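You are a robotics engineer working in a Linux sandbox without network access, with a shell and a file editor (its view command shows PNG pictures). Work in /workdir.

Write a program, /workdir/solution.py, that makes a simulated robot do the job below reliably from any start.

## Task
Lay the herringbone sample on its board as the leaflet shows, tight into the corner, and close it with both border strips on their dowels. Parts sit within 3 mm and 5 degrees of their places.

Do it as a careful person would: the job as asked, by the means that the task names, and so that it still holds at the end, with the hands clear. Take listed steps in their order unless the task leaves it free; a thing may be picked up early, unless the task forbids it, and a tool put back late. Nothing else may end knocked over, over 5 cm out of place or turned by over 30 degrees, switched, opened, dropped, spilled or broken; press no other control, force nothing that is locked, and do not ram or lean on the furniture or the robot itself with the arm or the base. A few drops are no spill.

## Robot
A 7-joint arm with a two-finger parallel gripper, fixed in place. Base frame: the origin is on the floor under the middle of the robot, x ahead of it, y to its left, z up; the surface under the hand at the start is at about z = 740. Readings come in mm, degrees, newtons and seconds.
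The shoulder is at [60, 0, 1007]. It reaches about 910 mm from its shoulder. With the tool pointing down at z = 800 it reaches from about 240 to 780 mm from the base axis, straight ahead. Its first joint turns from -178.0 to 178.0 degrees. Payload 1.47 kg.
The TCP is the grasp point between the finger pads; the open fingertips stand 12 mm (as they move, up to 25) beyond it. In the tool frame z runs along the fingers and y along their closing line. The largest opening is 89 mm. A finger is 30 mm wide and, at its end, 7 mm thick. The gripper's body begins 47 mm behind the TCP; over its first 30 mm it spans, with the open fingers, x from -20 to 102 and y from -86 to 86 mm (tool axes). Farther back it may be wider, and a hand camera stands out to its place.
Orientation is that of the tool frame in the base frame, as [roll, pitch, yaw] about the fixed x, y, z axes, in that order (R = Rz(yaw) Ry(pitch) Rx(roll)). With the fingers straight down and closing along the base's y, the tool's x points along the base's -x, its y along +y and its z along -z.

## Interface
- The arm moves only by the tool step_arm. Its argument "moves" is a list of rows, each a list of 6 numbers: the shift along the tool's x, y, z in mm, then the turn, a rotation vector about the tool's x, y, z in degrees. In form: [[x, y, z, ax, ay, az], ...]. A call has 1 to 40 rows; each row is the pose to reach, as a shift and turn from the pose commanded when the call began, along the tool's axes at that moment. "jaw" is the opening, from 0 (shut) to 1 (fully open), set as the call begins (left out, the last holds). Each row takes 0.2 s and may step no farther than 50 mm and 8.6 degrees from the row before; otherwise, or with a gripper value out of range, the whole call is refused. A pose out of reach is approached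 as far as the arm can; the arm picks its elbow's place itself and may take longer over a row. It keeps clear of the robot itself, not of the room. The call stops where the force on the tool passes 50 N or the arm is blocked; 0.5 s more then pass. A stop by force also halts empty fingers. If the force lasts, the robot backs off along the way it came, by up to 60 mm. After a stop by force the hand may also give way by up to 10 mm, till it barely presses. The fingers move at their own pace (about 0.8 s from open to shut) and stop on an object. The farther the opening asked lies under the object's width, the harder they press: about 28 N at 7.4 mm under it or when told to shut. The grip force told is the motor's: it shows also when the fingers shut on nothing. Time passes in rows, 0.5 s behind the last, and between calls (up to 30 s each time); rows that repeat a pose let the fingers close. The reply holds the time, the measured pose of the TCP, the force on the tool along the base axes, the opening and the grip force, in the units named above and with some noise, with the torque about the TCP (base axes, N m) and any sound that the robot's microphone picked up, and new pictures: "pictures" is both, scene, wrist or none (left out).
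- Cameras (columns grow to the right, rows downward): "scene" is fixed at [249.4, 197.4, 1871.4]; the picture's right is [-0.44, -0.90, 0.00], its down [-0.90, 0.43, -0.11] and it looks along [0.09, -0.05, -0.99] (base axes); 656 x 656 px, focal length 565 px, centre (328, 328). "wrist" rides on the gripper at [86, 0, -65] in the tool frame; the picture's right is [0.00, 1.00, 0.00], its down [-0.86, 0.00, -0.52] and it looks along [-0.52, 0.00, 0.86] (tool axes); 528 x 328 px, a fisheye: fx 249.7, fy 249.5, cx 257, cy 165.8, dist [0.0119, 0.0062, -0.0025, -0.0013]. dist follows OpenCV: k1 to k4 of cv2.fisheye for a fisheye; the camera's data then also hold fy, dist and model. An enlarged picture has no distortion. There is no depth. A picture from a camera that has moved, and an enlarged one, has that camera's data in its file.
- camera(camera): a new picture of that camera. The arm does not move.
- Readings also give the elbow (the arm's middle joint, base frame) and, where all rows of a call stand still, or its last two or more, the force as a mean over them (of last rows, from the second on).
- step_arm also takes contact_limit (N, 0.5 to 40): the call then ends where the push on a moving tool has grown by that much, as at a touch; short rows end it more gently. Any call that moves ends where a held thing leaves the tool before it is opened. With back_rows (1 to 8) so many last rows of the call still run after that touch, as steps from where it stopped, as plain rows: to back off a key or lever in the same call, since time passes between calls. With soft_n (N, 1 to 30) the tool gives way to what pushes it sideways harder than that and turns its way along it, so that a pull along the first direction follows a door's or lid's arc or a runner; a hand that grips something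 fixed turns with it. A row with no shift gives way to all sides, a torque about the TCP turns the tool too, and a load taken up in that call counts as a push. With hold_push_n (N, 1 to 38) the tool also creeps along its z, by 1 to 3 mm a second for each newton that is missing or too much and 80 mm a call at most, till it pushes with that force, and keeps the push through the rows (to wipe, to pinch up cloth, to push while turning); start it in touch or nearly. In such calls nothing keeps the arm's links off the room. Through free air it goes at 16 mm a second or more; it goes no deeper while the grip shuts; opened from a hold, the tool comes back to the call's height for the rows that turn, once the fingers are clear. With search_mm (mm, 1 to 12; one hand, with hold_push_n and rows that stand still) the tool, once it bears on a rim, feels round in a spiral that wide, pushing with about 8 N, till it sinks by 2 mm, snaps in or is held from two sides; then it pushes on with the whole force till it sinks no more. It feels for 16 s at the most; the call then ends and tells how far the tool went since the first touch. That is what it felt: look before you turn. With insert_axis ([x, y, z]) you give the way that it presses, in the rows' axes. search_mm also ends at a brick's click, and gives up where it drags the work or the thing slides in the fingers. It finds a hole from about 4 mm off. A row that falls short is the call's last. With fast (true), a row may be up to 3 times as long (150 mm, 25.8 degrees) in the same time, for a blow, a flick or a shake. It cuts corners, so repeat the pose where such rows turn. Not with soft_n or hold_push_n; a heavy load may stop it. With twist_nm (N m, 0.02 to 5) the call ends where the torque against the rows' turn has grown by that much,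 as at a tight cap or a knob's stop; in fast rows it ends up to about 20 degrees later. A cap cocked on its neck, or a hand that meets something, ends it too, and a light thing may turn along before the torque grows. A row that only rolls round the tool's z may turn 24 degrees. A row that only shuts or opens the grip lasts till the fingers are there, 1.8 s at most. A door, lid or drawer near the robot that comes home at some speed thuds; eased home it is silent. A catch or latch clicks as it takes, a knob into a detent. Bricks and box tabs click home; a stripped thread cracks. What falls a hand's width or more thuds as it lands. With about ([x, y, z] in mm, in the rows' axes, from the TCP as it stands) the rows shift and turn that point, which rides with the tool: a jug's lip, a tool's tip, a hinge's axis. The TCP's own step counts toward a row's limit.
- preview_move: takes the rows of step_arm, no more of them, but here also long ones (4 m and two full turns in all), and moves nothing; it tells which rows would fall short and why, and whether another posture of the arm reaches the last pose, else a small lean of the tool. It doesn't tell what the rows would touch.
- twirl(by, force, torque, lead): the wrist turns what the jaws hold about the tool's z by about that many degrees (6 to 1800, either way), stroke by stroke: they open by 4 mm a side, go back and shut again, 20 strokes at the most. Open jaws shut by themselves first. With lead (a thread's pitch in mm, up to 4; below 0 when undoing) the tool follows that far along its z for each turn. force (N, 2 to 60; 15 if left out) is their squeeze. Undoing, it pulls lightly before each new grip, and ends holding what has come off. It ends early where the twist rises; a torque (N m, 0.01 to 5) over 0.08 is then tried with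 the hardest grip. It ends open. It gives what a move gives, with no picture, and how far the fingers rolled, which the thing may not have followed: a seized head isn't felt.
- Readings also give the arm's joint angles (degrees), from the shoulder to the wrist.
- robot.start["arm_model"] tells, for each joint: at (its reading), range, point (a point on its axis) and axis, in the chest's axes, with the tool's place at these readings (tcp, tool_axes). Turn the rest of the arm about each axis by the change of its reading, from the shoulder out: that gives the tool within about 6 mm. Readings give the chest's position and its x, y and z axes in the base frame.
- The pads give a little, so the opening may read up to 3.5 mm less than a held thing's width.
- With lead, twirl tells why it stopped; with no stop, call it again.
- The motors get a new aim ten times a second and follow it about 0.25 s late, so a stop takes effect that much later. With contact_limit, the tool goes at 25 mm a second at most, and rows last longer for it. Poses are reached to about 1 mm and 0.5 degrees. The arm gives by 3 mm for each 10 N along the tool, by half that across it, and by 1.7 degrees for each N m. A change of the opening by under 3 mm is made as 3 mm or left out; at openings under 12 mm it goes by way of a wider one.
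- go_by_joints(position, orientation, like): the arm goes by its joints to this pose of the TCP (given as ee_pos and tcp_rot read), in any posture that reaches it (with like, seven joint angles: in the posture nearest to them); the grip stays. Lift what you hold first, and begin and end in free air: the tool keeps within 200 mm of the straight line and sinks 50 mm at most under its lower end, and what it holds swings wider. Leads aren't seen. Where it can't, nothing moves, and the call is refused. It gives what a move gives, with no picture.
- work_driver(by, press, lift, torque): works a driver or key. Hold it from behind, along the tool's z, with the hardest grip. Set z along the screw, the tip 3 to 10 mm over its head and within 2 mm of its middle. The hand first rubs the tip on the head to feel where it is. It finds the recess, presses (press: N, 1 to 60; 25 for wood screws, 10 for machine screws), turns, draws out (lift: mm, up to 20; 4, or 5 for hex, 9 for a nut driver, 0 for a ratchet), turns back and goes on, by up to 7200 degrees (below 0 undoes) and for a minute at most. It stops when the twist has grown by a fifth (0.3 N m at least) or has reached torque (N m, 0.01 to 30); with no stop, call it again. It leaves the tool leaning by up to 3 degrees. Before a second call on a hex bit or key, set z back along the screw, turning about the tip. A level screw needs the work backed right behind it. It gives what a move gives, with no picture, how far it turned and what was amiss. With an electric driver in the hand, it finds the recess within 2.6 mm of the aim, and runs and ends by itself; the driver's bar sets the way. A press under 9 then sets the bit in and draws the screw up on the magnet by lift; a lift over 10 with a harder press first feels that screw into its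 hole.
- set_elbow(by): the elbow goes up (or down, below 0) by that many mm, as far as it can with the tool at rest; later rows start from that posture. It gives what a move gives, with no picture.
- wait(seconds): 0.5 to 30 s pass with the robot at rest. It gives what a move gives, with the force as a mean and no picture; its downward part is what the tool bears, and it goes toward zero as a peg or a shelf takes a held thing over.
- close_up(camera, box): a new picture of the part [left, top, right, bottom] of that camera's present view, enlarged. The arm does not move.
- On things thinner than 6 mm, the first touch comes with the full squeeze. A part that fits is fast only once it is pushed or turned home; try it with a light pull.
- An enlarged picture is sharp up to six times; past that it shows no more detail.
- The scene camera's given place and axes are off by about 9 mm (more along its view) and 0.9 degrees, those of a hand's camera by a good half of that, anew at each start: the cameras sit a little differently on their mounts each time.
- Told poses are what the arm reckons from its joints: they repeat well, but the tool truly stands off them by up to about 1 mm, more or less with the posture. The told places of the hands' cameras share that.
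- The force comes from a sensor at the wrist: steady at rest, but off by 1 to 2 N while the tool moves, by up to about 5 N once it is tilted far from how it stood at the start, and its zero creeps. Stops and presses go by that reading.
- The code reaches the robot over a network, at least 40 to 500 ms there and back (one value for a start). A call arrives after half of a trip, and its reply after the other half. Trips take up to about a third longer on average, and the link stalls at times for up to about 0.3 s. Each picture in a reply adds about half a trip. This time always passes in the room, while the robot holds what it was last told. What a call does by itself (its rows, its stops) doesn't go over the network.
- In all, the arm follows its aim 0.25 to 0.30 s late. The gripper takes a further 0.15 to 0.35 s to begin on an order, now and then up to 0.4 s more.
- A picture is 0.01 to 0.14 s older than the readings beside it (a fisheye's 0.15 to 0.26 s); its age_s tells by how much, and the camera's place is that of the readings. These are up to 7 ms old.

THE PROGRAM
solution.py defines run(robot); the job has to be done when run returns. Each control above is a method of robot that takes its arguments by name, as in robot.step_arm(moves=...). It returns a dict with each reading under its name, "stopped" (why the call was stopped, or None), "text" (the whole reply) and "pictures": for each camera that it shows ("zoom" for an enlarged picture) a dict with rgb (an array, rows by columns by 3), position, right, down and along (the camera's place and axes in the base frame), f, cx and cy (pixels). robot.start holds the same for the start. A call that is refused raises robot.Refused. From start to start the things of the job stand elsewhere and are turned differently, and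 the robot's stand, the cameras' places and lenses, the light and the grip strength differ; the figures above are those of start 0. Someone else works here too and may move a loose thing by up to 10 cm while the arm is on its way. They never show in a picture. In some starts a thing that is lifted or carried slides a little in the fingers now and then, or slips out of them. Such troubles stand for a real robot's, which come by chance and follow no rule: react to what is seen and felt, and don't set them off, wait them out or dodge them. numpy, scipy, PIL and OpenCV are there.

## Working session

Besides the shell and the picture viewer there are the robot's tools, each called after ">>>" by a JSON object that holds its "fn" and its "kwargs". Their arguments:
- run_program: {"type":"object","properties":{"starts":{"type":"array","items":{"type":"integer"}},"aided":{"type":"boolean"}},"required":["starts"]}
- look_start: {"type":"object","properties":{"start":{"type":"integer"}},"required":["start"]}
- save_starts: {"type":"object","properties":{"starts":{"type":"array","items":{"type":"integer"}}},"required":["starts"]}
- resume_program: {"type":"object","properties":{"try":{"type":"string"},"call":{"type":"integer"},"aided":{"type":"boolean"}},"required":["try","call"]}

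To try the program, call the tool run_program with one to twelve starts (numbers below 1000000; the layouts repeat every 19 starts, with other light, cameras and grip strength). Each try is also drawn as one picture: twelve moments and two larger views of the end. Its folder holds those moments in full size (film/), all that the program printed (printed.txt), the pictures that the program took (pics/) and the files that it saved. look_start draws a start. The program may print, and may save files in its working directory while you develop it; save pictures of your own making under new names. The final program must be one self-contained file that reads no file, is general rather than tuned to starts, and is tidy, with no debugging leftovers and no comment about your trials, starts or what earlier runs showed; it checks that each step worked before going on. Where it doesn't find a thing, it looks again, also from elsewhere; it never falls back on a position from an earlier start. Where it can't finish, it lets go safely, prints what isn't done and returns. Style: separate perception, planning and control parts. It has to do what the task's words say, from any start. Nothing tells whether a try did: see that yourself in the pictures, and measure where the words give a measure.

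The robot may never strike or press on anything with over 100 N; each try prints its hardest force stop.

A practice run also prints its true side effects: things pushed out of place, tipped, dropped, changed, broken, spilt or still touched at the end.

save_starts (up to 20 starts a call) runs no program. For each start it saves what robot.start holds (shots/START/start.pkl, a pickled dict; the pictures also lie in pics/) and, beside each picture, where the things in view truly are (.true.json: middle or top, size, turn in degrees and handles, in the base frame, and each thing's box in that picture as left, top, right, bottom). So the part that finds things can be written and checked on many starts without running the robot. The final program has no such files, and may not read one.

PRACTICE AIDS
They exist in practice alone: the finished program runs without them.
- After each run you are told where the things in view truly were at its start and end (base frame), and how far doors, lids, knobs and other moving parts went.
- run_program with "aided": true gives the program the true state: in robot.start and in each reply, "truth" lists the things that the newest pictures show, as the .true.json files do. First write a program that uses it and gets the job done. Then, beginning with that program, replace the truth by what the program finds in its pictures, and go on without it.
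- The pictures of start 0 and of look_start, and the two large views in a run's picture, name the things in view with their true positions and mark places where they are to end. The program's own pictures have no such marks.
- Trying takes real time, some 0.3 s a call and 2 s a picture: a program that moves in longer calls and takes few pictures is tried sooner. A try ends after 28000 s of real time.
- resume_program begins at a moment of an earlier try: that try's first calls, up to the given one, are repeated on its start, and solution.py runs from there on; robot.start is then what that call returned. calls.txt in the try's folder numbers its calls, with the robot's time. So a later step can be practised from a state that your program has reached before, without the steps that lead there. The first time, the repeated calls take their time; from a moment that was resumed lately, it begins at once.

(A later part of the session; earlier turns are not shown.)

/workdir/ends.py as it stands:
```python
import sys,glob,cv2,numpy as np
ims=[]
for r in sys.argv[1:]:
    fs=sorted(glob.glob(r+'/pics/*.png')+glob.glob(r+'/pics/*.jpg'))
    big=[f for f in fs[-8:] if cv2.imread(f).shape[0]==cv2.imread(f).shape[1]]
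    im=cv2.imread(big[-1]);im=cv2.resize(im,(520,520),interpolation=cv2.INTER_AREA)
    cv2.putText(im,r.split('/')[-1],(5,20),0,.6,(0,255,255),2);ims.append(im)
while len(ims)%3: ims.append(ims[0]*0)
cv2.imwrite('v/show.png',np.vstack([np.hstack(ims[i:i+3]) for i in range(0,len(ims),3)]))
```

View /workdir/v/show.png

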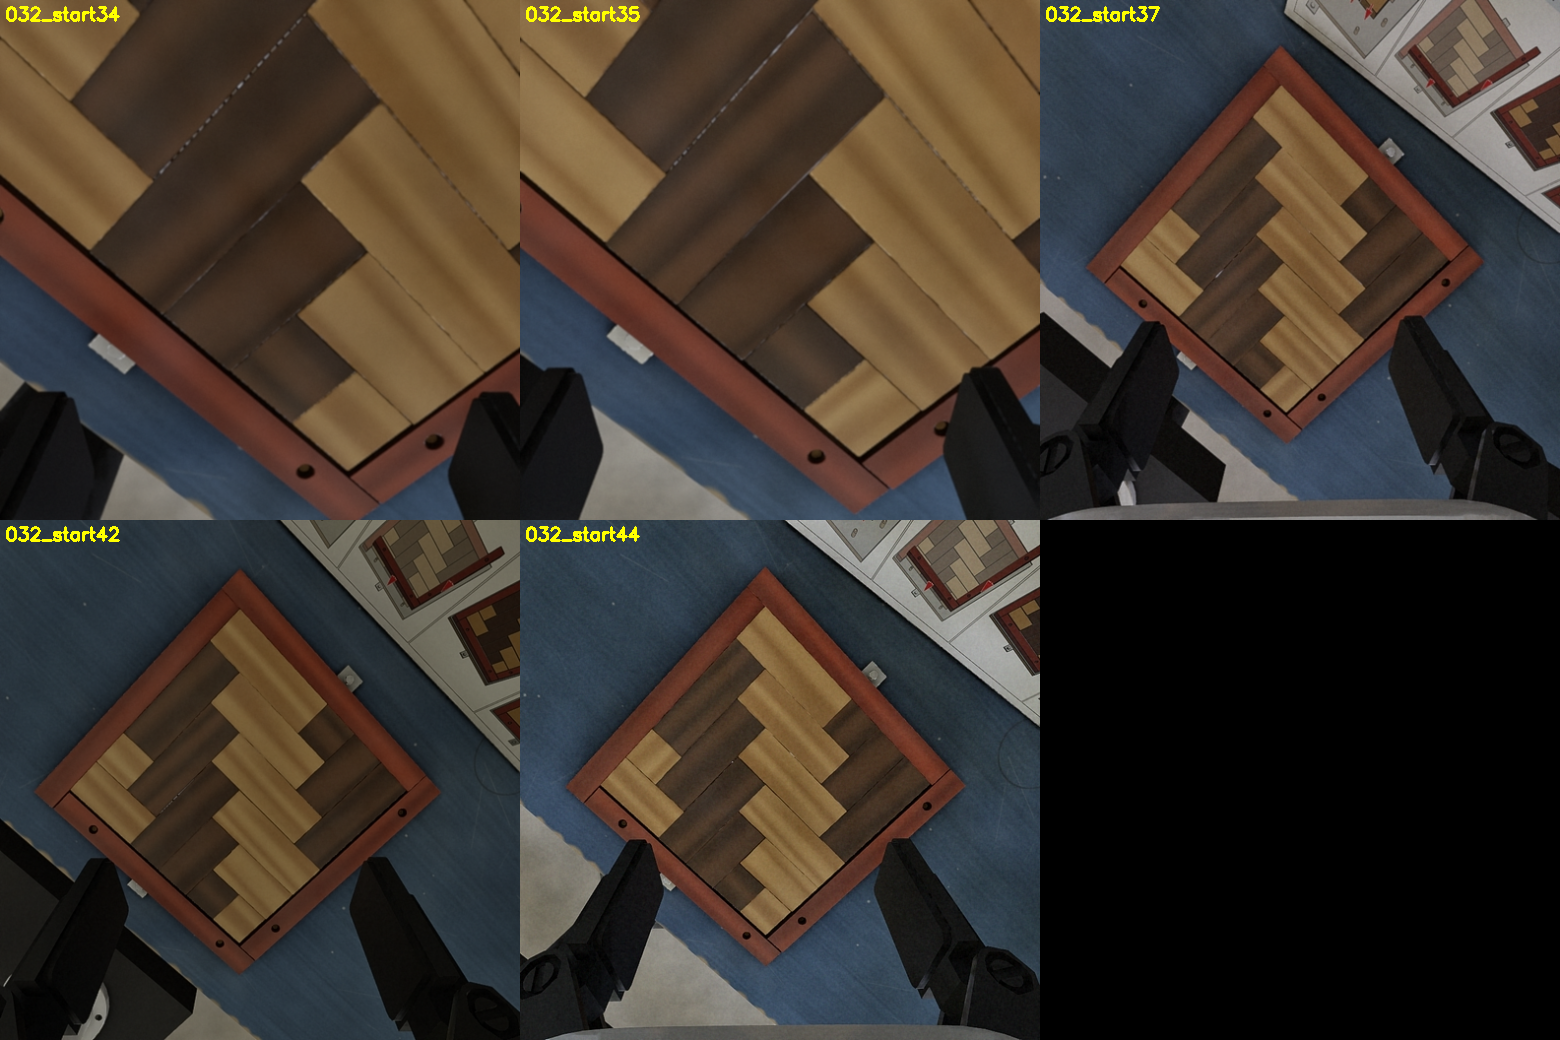

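>>> {"fn": "run_program", "kwargs": {"starts": [40,45,51,52,55]}}

```text
start 40: the program ran to its end; ended at 1234 s after 661 calls; force stops 0; side effects: none; picture: runs/033_start40/film.png
truly, at the start (base frame, mm): long oak block middle [245.0, 597.0, 749.0], turned -95.0 degrees; square walnut block middle [384.0, -217.0, 749.0], turned 4.0 degrees; long walnut block middle [256.0, -352.0, 749.0], turned -98.0 degrees; long oak block middle [323.0, 478.0, 749.0], turned -75.0 degrees; square oak block middle [427.0, 259.0, 749.0], turned -105.0 degrees; short walnut block middle [310.0, -129.0, 749.0], turned -109.0 degrees; long walnut block middle [324.0, -305.0, 749.0], turned -89.0 degrees; long oak block middle [395.0, 420.0, 749.0], turned -88.0 degrees; short oak block middle [335.0, 256.0, 749.0], turned 179.0 degrees; long walnut block middle [391.0, -319.0, 749.0], turned 99.0 degrees; long walnut block middle [501.0, -211.0, 749.0], turned -97.0 degrees; long oak block middle [462.0, 495.0, 749.0], turned -87.0 degrees; short walnut block middle [481.0, -92.0, 749.0], turned 2.0 degrees; short oak block middle [233.0, 260.0, 749.0], turned 42.0 degrees; square walnut block middle [223.0, -38.0, 749.0], turned 33.0 degrees; square oak block middle [692.0, 426.0, 749.0], turned 32.0 degrees
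truly, at the end (base frame, mm): long oak block middle [506.0, 141.0, 761.0], turned -90.0 degrees; square walnut block middle [506.0, 61.0, 761.0], turned 90.0 degrees; long walnut block middle [387.0, 141.0, 761.0], turned 0.0 degrees; long oak block middle [426.0, 61.0, 761.0], turned -90.0 degrees; square oak block middle [347.0, 181.0, 761.0], turned -180.0 degrees; short walnut block middle [486.0, 22.0, 761.0], turned 0.0 degrees; long walnut block middle [346.0, 101.0, 761.0], turned 0.0 degrees; long oak block middle [386.0, 21.0, 761.0], turned -90.0 degrees; short oak block middle [347.0, 2.0, 761.0], turned -90.0 degrees; long walnut block middle [426.0, 181.0, 761.0], turned 180.0 degrees; long walnut block middle [466.0, -18.0, 761.0], turned 0.0 degrees; long oak block middle [466.0, 101.0, 761.0], turned -90.0 degrees; short walnut block middle [327.0, 62.0, 761.0], turned 0.0 degrees; short oak block middle [307.0, 161.0, 761.0], turned -90.0 degrees; square walnut block middle [307.0, 22.0, 761.0], turned 0.0 degrees; square oak block middle [307.0, -17.0, 761.0], turned 0.0 degrees
Taking stock again: a finger landed on something beside the short walnut block.
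The sample is laid and closed with both border strips.

start 45: the program ran to its end; ended at 1272 s after 682 calls; force stops 0; side effects: none; picture: runs/033_start45/film.png
truly, at the start (base frame, mm): long oak block middle [405.0, 391.0, 749.0], turned 98.0 degrees; square walnut block middle [571.0, -236.0, 749.0], turned 94.0 degrees; long walnut block middle [398.0, -332.0, 749.0], turned -82.0 degrees; long oak block middle [509.0, 457.0, 749.0], turned -97.0 degrees; square oak block middle [519.0, 226.0, 749.0], turned -142.0 degrees; short walnut block middle [554.0, -162.0, 749.0], turned 12.0 degrees; long walnut block middle [491.0, -353.0, 749.0], turned -93.0 degrees; long oak block middle [645.0, 372.0, 749.0], turned -16.0 degrees; short oak block middle [392.0, 256.0, 749.0], turned -71.0 degrees; long walnut block middle [708.0, -415.0, 749.0], turned -130.0 degrees; long walnut block middle [645.0, -253.0, 749.0], turned -83.0 degrees; long oak block middle [816.0, 358.0, 749.0], turned 130.0 degrees; short walnut block middle [426.0, -172.0, 749.0], turned -73.0 degrees; short oak block middle [519.0, 316.0, 749.0], turned -98.0 degrees; square walnut block middle [734.0, -244.0, 749.0], turned -54.0 degrees; square oak block middle [643.0, 240.0, 749.0], turned 53.0 degrees
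truly, at the end (base frame, mm): long oak block middle [576.0, 11.0, 761.0], turned 90.0 degrees; square walnut block middle [656.0, 11.0, 761.0], turned 90.0 degrees; long walnut block middle [576.0, 131.0, 761.0], turned 0.0 degrees; long oak block middle [656.0, 91.0, 761.0], turned -90.0 degrees; square oak block middle [497.0, 131.0, 761.0], turned -180.0 degrees; short walnut block middle [476.0, 12.0, 761.0], turned 0.0 degrees; long walnut block middle [536.0, 91.0, 761.0], turned 0.0 degrees; long oak block middle [616.0, 51.0, 761.0], turned 90.0 degrees; short oak block middle [457.0, 111.0, 761.0], turned -90.0 degrees; long walnut block middle [616.0, -68.0, 761.0], turned 180.0 degrees; long walnut block middle [496.0, 51.0, 761.0], turned 0.0 degrees; long oak block middle [536.0, -29.0, 761.0], turned -90.0 degrees; short walnut block middle [636.0, -28.0, 761.0], turned 0.0 degrees; short oak block middle [497.0, -48.0, 761.0], turned 90.0 degrees; square walnut block middle [457.0, -28.0, 761.0], turned 0.0 degrees; square oak block middle [457.0, -67.0, 761.0], turned 0.0 degrees
Taking stock again: the long oak block sits oddly in the fingers.
Taking stock again: the fingers missed the long oak block.
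Taking stock again: the arm was stopped (stopped in row 6: the held thing left the tool; the commanded pose is now the measured one).
The sample is laid and closed with both border strips.

start 51: the program ran to its end; ended at 1136 s after 655 calls; force stops 0; side effects: none; picture: runs/033_start51/film.png
truly, at the start (base frame, mm): long oak block middle [254.0, 482.0, 749.0], turned -102.0 degrees; square walnut block middle [346.0, -116.0, 749.0], turned 74.0 degrees; long walnut block middle [243.0, -337.0, 749.0], turned 77.0 degrees; long oak block middle [333.0, 488.0, 749.0], turned -91.0 degrees; square oak block middle [223.0, 140.0, 749.0], turned -66.0 degrees; short walnut block middle [261.0, -136.0, 749.0], turned -114.0 degrees; long walnut block middle [332.0, -282.0, 749.0], turned -68.0 degrees; long oak block middle [405.0, 415.0, 749.0], turned -84.0 degrees; short oak block middle [229.0, 292.0, 749.0], turned -90.0 degrees; long walnut block middle [639.0, -274.0, 749.0], turned 162.0 degrees; long walnut block middle [459.0, -291.0, 749.0], turned -83.0 degrees; long oak block middle [469.0, 507.0, 749.0], turned -89.0 degrees; short walnut block middle [463.0, -126.0, 749.0], turned -113.0 degrees; short oak block middle [319.0, 292.0, 749.0], turned -96.0 degrees; square walnut block middle [582.0, 118.0, 749.0], turned -74.0 degrees; square oak block middle [404.0, 279.0, 749.0], turned 3.0 degrees
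truly, at the end (base frame, mm): long oak block middle [506.0, 141.0, 761.0], turned -90.0 degrees; square walnut block middle [506.0, 61.0, 761.0], turned 180.0 degrees; long walnut block middle [386.0, 141.0, 761.0], turned -180.0 degrees; long oak block middle [466.0, 101.0, 761.0], turned -90.0 degrees; square oak block middle [307.0, -17.0, 761.0], turned -90.0 degrees; short walnut block middle [327.0, 62.0, 761.0], turned 0.0 degrees; long walnut block middle [426.0, 181.0, 761.0], turned 0.0 degrees; long oak block middle [386.0, 21.0, 761.0], turned -90.0 degrees; short oak block middle [347.0, 2.0, 761.0], turned -90.0 degrees; long walnut block middle [466.0, -18.0, 761.0], turned 180.0 degrees; long walnut block middle [347.0, 101.0, 761.0], turned 0.0 degrees; long oak block middle [426.0, 61.0, 761.0], turned -90.0 degrees; short walnut block middle [486.0, 22.0, 761.0], turned 180.0 degrees; short oak block middle [307.0, 161.0, 761.0], turned -90.0 degrees; square walnut block middle [307.0, 22.0, 761.0], turned -90.0 degrees; square oak block middle [347.0, 181.0, 761.0], turned 0.0 degrees
Taking stock again: the arm was stopped (stopped in row 3: the held thing left the tool; the commanded pose is now the measured one).
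The sample is laid and closed with both border strips.

start 52: the program ran to its end; ended at 1137 s after 602 calls; force stops 0; side effects: none; picture: runs/033_start52/film.png
truly, at the start (base frame, mm): long oak block middle [234.0, 442.0, 749.0], turned -96.0 degrees; square walnut block middle [390.0, -156.0, 749.0], turned 175.0 degrees; long walnut block middle [257.0, -381.0, 749.0], turned -87.0 degrees; long oak block middle [308.0, 415.0, 749.0], turned -96.0 degrees; square oak block middle [527.0, 377.0, 749.0], turned -103.0 degrees; short walnut block middle [238.0, -172.0, 749.0], turned 174.0 degrees; long walnut block middle [324.0, -355.0, 749.0], turned -89.0 degrees; long oak block middle [397.0, 377.0, 749.0], turned -99.0 degrees; short oak block middle [248.0, 273.0, 749.0], turned -84.0 degrees; long walnut block middle [395.0, -395.0, 749.0], turned -86.0 degrees; long walnut block middle [460.0, -351.0, 749.0], turned -85.0 degrees; long oak block middle [477.0, 241.0, 749.0], turned -162.0 degrees; short walnut block middle [321.0, -177.0, 749.0], turned -92.0 degrees; short oak block middle [319.0, 254.0, 749.0], turned -78.0 degrees; square walnut block middle [222.0, -94.0, 749.0], turned -118.0 degrees; square oak block middle [600.0, 267.0, 749.0], turned -58.0 degrees
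truly, at the end (base frame, mm): long oak block middle [466.0, 51.0, 761.0], turned -90.0 degrees; square walnut block middle [506.0, 11.0, 761.0], turned 0.0 degrees; long walnut block middle [426.0, 131.0, 761.0], turned 0.0 degrees; long oak block middle [426.0, 11.0, 761.0], turned -90.0 degrees; square oak block middle [307.0, -68.0, 761.0], turned 180.0 degrees; short walnut block middle [486.0, -28.0, 761.0], turned 180.0 degrees; long walnut block middle [387.0, 91.0, 761.0], turned 0.0 degrees; long oak block middle [386.0, -28.0, 761.0], turned 90.0 degrees; short oak block middle [347.0, -48.0, 761.0], turned 90.0 degrees; long walnut block middle [346.0, 51.0, 761.0], turned 0.0 degrees; long walnut block middle [466.0, -68.0, 761.0], turned 0.0 degrees; long oak block middle [506.0, 91.0, 761.0], turned -90.0 degrees; short walnut block middle [327.0, 11.0, 761.0], turned 0.0 degrees; short oak block middle [307.0, 111.0, 761.0], turned -90.0 degrees; square walnut block middle [307.0, -28.0, 761.0], turned -90.0 degrees; square oak block middle [347.0, 131.0, 761.0], turned -90.0 degrees
The sample is laid and closed with both border strips.

start 55: the program ran to its end; ended at 1088 s after 626 calls; force stops 0; side effects: none; picture: runs/033_start55/film.png
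truly, at the start (base frame, mm): long oak block middle [393.0, 512.0, 749.0], turned -92.0 degrees; square walnut block middle [900.0, -178.0, 749.0], turned -84.0 degrees; long walnut block middle [414.0, -370.0, 749.0], turned -88.0 degrees; long oak block middle [480.0, 479.0, 749.0], turned -83.0 degrees; square oak block middle [629.0, 274.0, 749.0], turned 31.0 degrees; short walnut block middle [400.0, -164.0, 749.0], turned -80.0 degrees; long walnut block middle [474.0, -305.0, 749.0], turned -89.0 degrees; long oak block middle [553.0, 499.0, 749.0], turned -83.0 degrees; short oak block middle [386.0, 294.0, 749.0], turned 79.0 degrees; long walnut block middle [580.0, -352.0, 749.0], turned -86.0 degrees; long walnut block middle [586.0, -250.0, 749.0], turned -177.0 degrees; long oak block middle [636.0, 479.0, 749.0], turned -82.0 degrees; short walnut block middle [510.0, -164.0, 749.0], turned -106.0 degrees; short oak block middle [463.0, 304.0, 749.0], turned -78.0 degrees; square walnut block middle [595.0, -110.0, 749.0], turned 107.0 degrees; square oak block middle [586.0, 370.0, 749.0], turned 18.0 degrees
truly, at the end (base frame, mm): long oak block middle [656.0, 141.0, 761.0], turned -90.0 degrees; square walnut block middle [457.0, 22.0, 761.0], turned -90.0 degrees; long walnut block middle [496.0, 101.0, 761.0], turned 0.0 degrees; long oak block middle [616.0, 101.0, 761.0], turned -90.0 degrees; square oak block middle [497.0, 181.0, 761.0], turned 0.0 degrees; short walnut block middle [636.0, 22.0, 761.0], turned 0.0 degrees; long walnut block middle [616.0, -18.0, 761.0], turned 0.0 degrees; long oak block middle [576.0, 61.0, 761.0], turned -90.0 degrees; short oak block middle [457.0, 161.0, 761.0], turned 90.0 degrees; long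 walnut block middle [576.0, 181.0, 761.0], turned 0.0 degrees; long walnut block middle [536.0, 141.0, 761.0], turned -180.0 degrees; long oak block middle [536.0, 21.0, 761.0], turned 90.0 degrees; short walnut block middle [476.0, 62.0, 761.0], turned 0.0 degrees; short oak block middle [497.0, 2.0, 761.0], turned -90.0 degrees; square walnut block middle [656.0, 61.0, 761.0], turned -90.0 degrees; square oak block middle [457.0, -17.0, 761.0], turned 0.0 degrees
The sample is laid and closed with both border strips.
```

```bash
cd /workdir; md5sum solution.py final_032.py; ls -d runs/033_* runs/032_*; python3 ends.py runs/033_*
```

```text
479fa46d78ca02ca426e617036ed0ce8  solution.py
479fa46d78ca02ca426e617036ed0ce8  final_032.py
runs/032_start34
runs/032_start35
runs/032_start37
runs/032_start42
runs/032_start44
runs/033_start40
runs/033_start45
runs/033_start51
runs/033_start52
runs/033_start55
```

View /workdir/v/show.png

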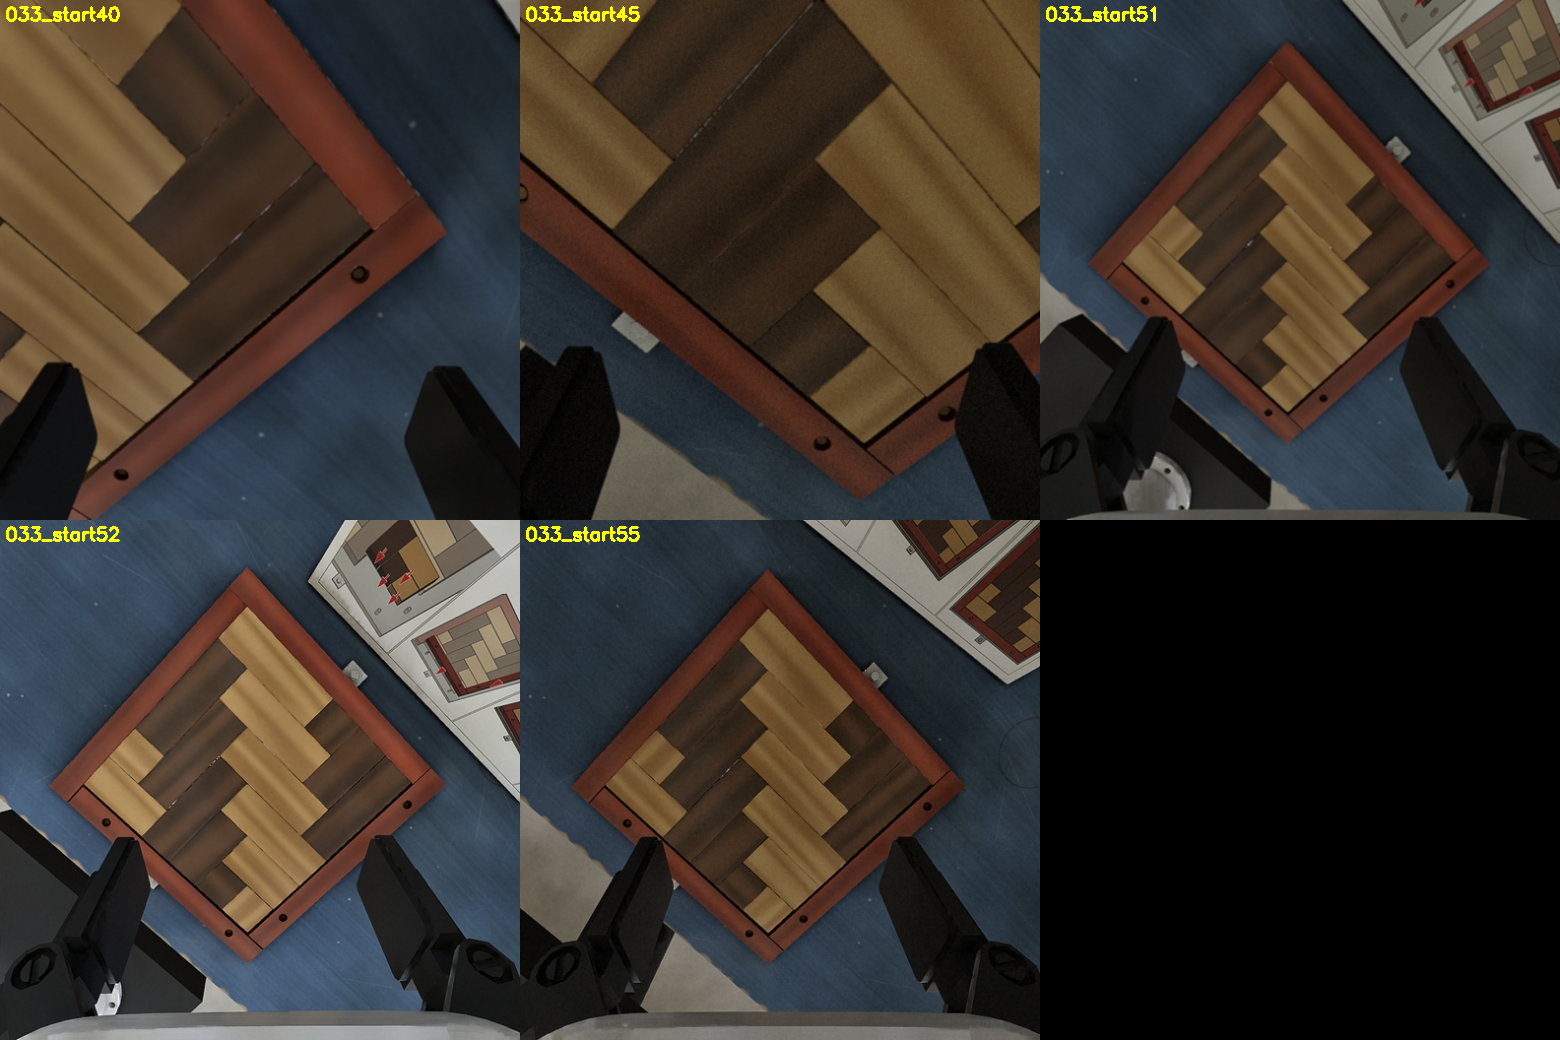

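```bash
cd /workdir; for d in runs/032_* runs/033_*; do echo "== $d"; cat $d/printed.txt; done; cat ends.py; ls runs/033_start40 runs/033_start40/film
```

```text
== runs/032_start34
Taking stock again: the fingers missed the long walnut block.
Taking stock again: the fingers missed the long oak block.
Taking stock again: the arm was stopped (stopped in row 8: the held thing left the tool; the commanded pose is now the measured one).
Taking stock again: the arm was stopped (stopped in row 3: the held thing left the tool; the commanded pose is now the measured one).
Taking stock again: the arm was stopped (stopped in row 3: the held thing left the tool; the commanded pose is now the measured one).
The sample is laid and closed with both border strips.
== runs/032_start35
Taking stock again: the arm was stopped (stopped in row 1: the held thing left the tool; the commanded pose is now the measured one).
Taking stock again: the arm was stopped (stopped in row 3: the held thing left the tool; the commanded pose is now the measured one).
Taking stock again: the arm was stopped (stopped in row 11: the held thing left the tool; the commanded pose is now the measured one).
The sample is laid and closed with both border strips.
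== runs/032_start37
The sample is laid and closed with both border strips.
== runs/032_start42
Taking stock again: the long oak block is not where it was.
The sample is laid and closed with both border strips.
== runs/032_start44
Taking stock again: the arm was stopped (stopped in row 17: the held thing left the tool; the commanded pose is now the measured one).
Taking stock again: the arm was stopped (stopped in row 8: the held thing left the tool; the commanded pose is now the measured one).
Taking stock again: the fingers missed the long oak block.
Taking stock again: the long oak block sits oddly in the fingers.
The sample is laid and closed with both border strips.
== runs/033_start40
Taking stock again: a finger landed on something beside the short walnut block.
The sample is laid and closed with both border strips.
== runs/033_start45
Taking stock again: the long oak block sits oddly in the fingers.
Taking stock again: the fingers missed the long oak block.
Taking stock again: the arm was stopped (stopped in row 6: the held thing left the tool; the commanded pose is now the measured one).
The sample is laid and closed with both border strips.
== runs/033_start51
Taking stock again: the arm was stopped (stopped in row 3: the held thing left the tool; the commanded pose is now the measured one).
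The sample is laid and closed with both border strips.
== runs/033_start52
The sample is laid and closed with both border strips.
== runs/033_start55
The sample is laid and closed with both border strips.
import sys,glob,cv2,numpy as np
ims=[]
for r in sys.argv[1:]:
    fs=sorted(glob.glob(r+'/pics/*.png')+glob.glob(r+'/pics/*.jpg'))
    big=[f for f in fs[-8:] if cv2.imread(f).shape[0]==cv2.imread(f).shape[1]]
    im=cv2.imread(big[-1]);im=cv2.resize(im,(520,520),interpolation=cv2.INTER_AREA)
    cv2.putText(im,r.split('/')[-1],(5,20),0,.6,(0,255,255),2);ims.append(im)
while len(ims)%3: ims.append(ims[0]*0)
cv2.imwrite('v/show.png',np.vstack([np.hstack(ims[i:i+3]) for i in range(0,len(ims),3)]))
runs/033_start40:
calls.txt
film
film.png
pics
printed.txt
solution.py

runs/033_start40/film:
00_0s.png
01_46s.png
02_105s.png
03_150s.png
04_209s.png
05_290s.png
06_443s.png
07_611s.png
08_755s.png
09_883s.png
10_1090s.png
11_1234s.png
```

View /workdir/runs/033_start40/film.png

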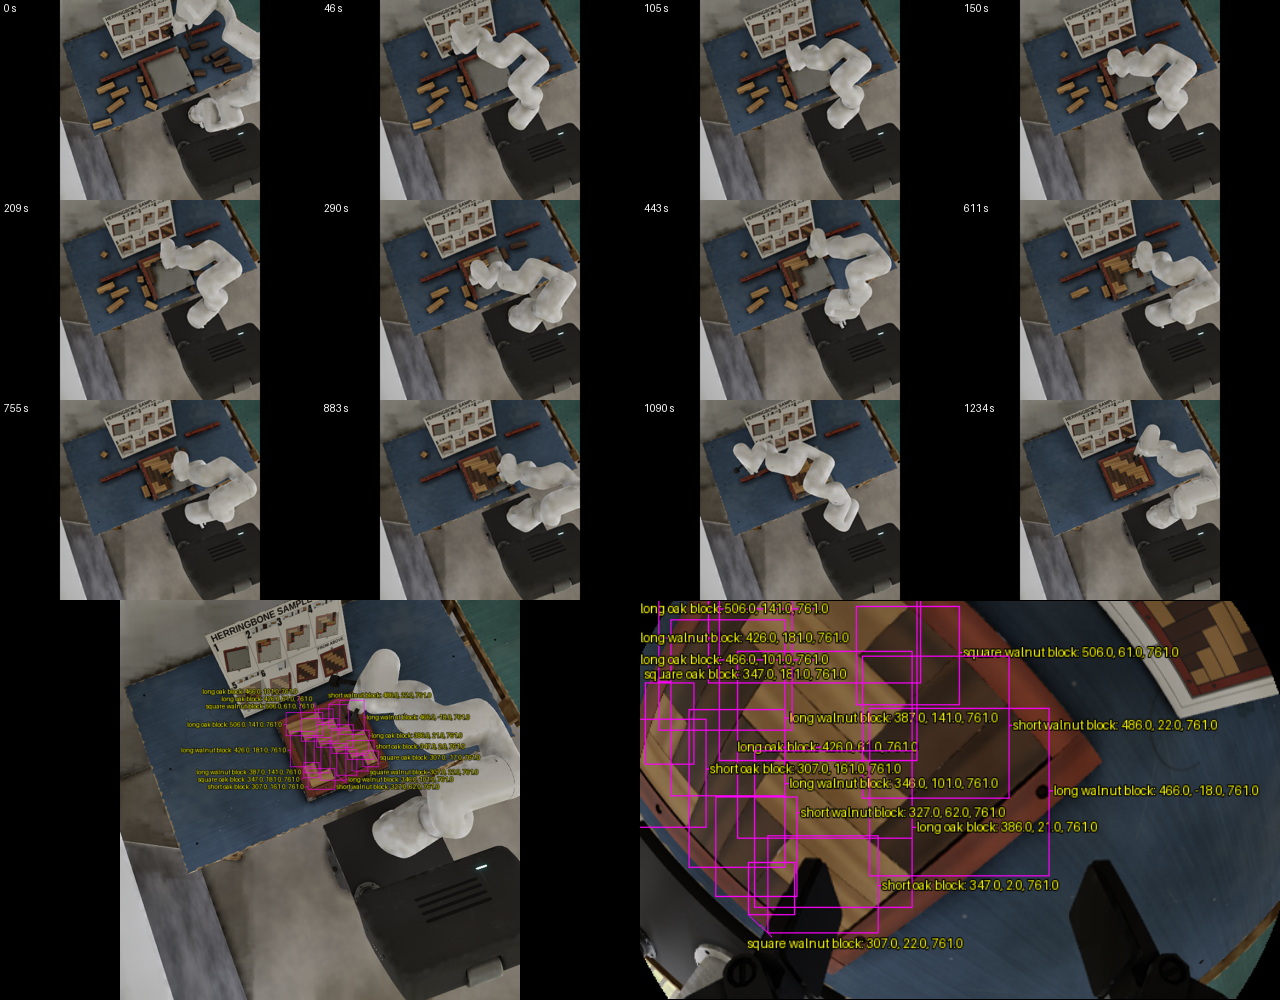

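View /workdir/runs/033_start45/film.png

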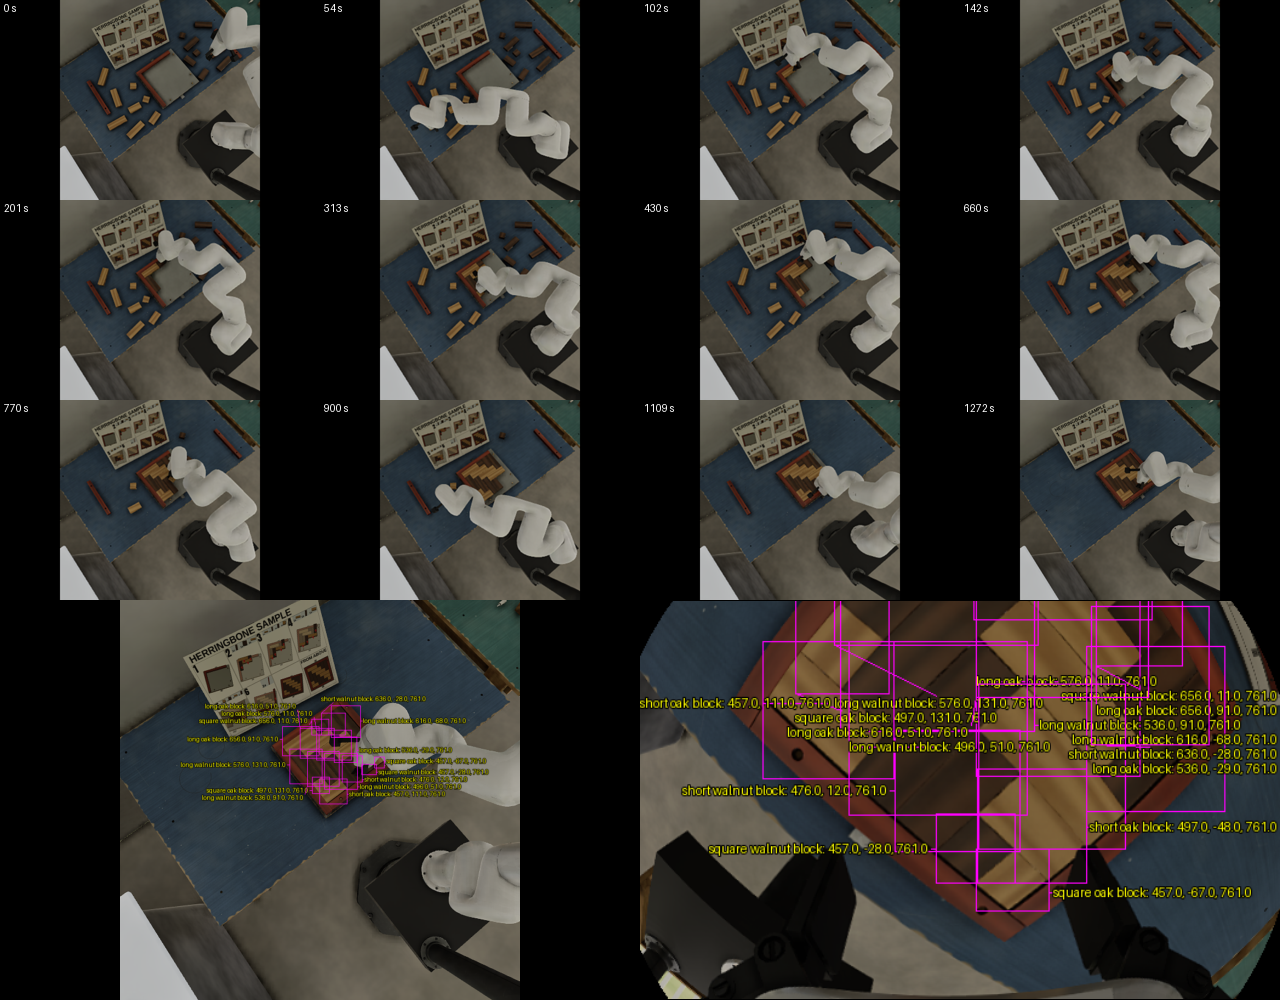

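```bash
cd /workdir; for s in 40 45; do echo == $s; ls runs/033_start$s/pics | grep -v json | tail -14; tail -12 runs/033_start$s/calls.txt | cut -c1-200; done; md5sum runs/03[23]_*/solution.py
```

```text
== 40
640_zoom.png
643_zoom.png
649_zoom.png
669_zoom.png
672_zoom.png
676_zoom.png
679_zoom.png
682_zoom.png
688_zoom.png
690_zoom.png
711_zoom.png
714_zoom.png
717_zoom.png
720_zoom.png
650 1213.7 s step_arm
651 1215.2 s step_arm
652 1215.4 s close_up
653 1217.0 s step_arm
654 1220.5 s step_arm
655 1220.7 s close_up
656 1222.2 s set_elbow
657 1226.3 s step_arm
658 1226.5 s close_up
659 1230.8 s set_elbow
660 1233.2 s step_arm
661 1233.5 s close_up
== 45
681_zoom.png
683_zoom.png
690_zoom.png
696_zoom.png
698_zoom.png
700_zoom.png
702_zoom.png
704_zoom.png
710_zoom.png
713_zoom.png
735_zoom.png
738_zoom.png
740_zoom.png
742_zoom.png
671 1251.0 s step_arm
672 1255.0 s step_arm
673 1256.2 s step_arm
674 1257.8 s step_arm
675 1258.0 s close_up
676 1259.6 s step_arm
677 1262.8 s step_arm
678 1263.1 s close_up
679 1267.4 s step_arm
680 1267.7 s close_up
681 1271.6 s step_arm
682 1271.9 s close_up
479fa46d78ca02ca426e617036ed0ce8  runs/032_start34/solution.py
479fa46d78ca02ca426e617036ed0ce8  runs/032_start35/solution.py
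479fa46d78ca02ca426e617036ed0ce8  runs/032_start37/solution.py
479fa46d78ca02ca426e617036ed0ce8  runs/032_start42/solution.py
479fa46d78ca02ca426e617036ed0ce8  runs/032_start44/solution.py
479fa46d78ca02ca426e617036ed0ce8  runs/033_start40/solution.py
479fa46d78ca02ca426e617036ed0ce8  runs/033_start45/solution.py
479fa46d78ca02ca426e617036ed0ce8  runs/033_start51/solution.py
479fa46d78ca02ca426e617036ed0ce8  runs/033_start52/solution.py
479fa46d78ca02ca426e617036ed0ce8  runs/033_start55/solution.py
```

```bash
cd /workdir; python3 - <<'E'
import cv2,glob,numpy as np
rows=[]
for r in ('runs/033_start40','runs/033_start45'):
    fs=sorted(glob.glob(r+'/pics/*_zoom.png'))[-4:]
    ims=[]
    for f in fs:
        im=cv2.resize(cv2.imread(f),(480,480),interpolation=cv2.INTER_AREA)
        im=np.clip(im*1.3,0,255).astype(np.uint8)
        cv2.putText(im,r[-7:]+' '+f[-12:],(5,20),0,.6,(0,255,255),2);ims.append(im)
    rows.append(np.hstack(ims))
cv2.imwrite('v/last4.png',np.vstack(rows))
E
```

```text
(no output)
```

View /workdir/v/last4.png

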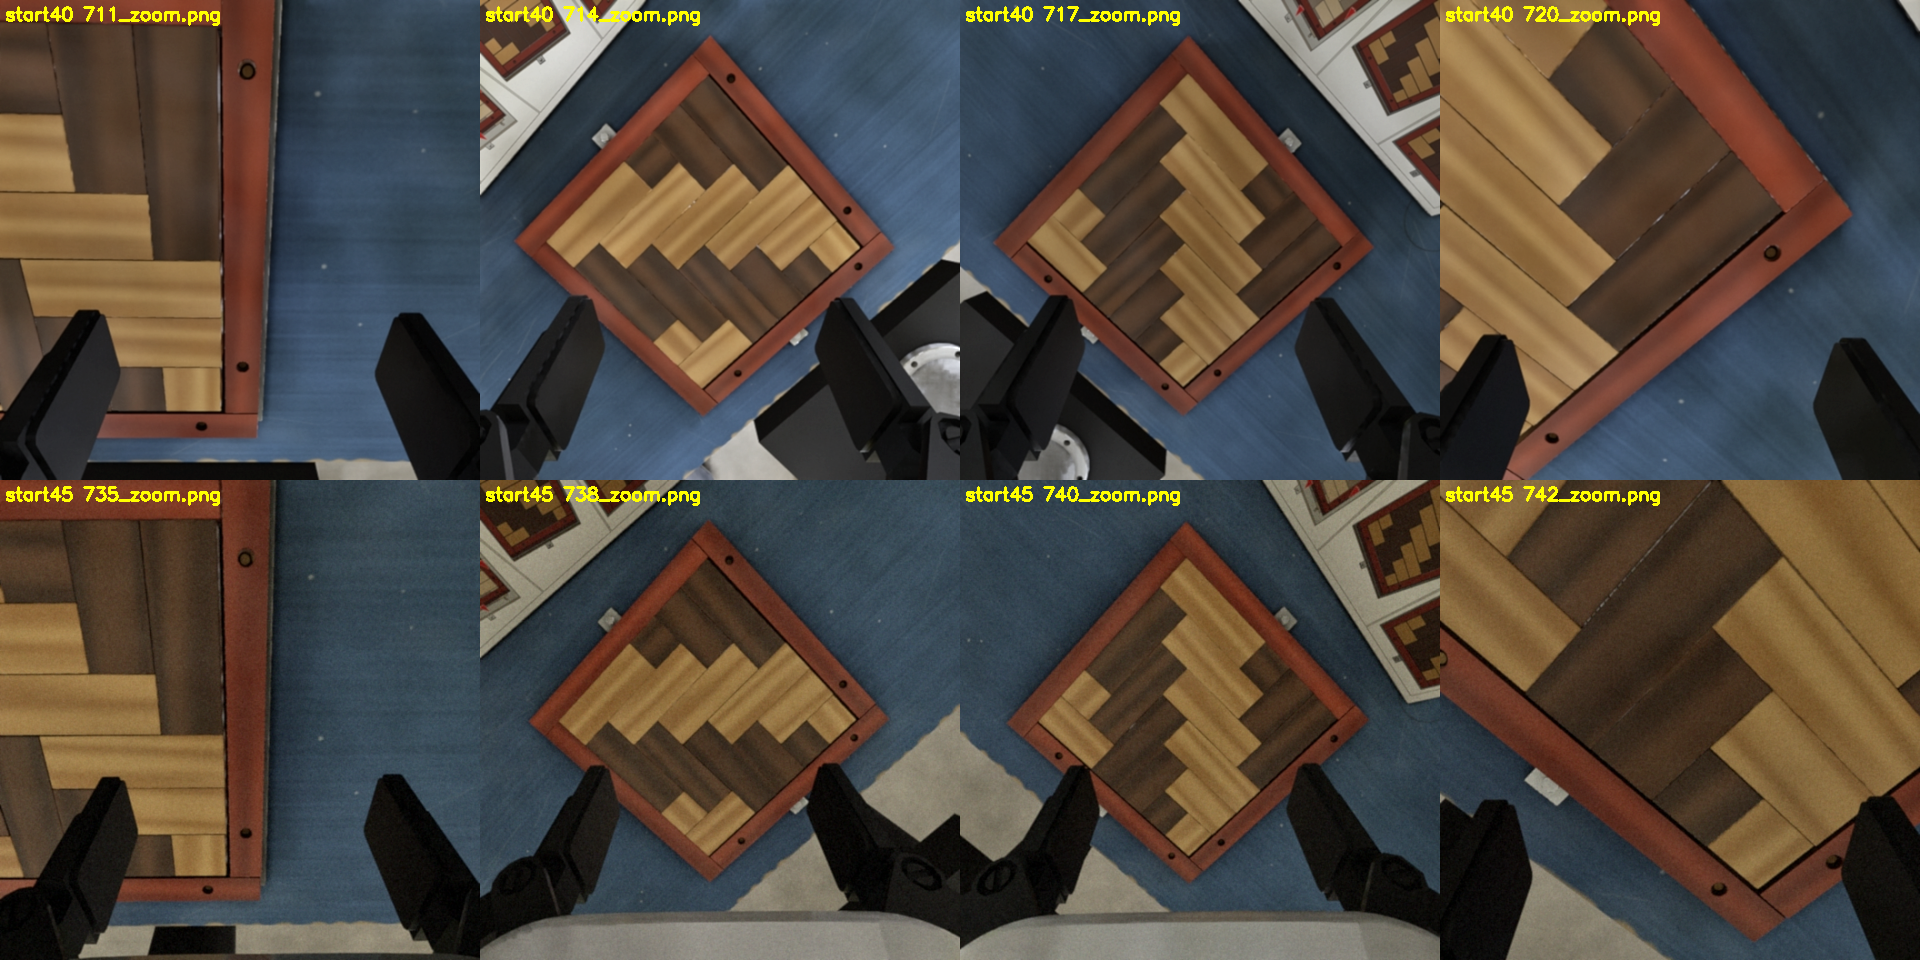

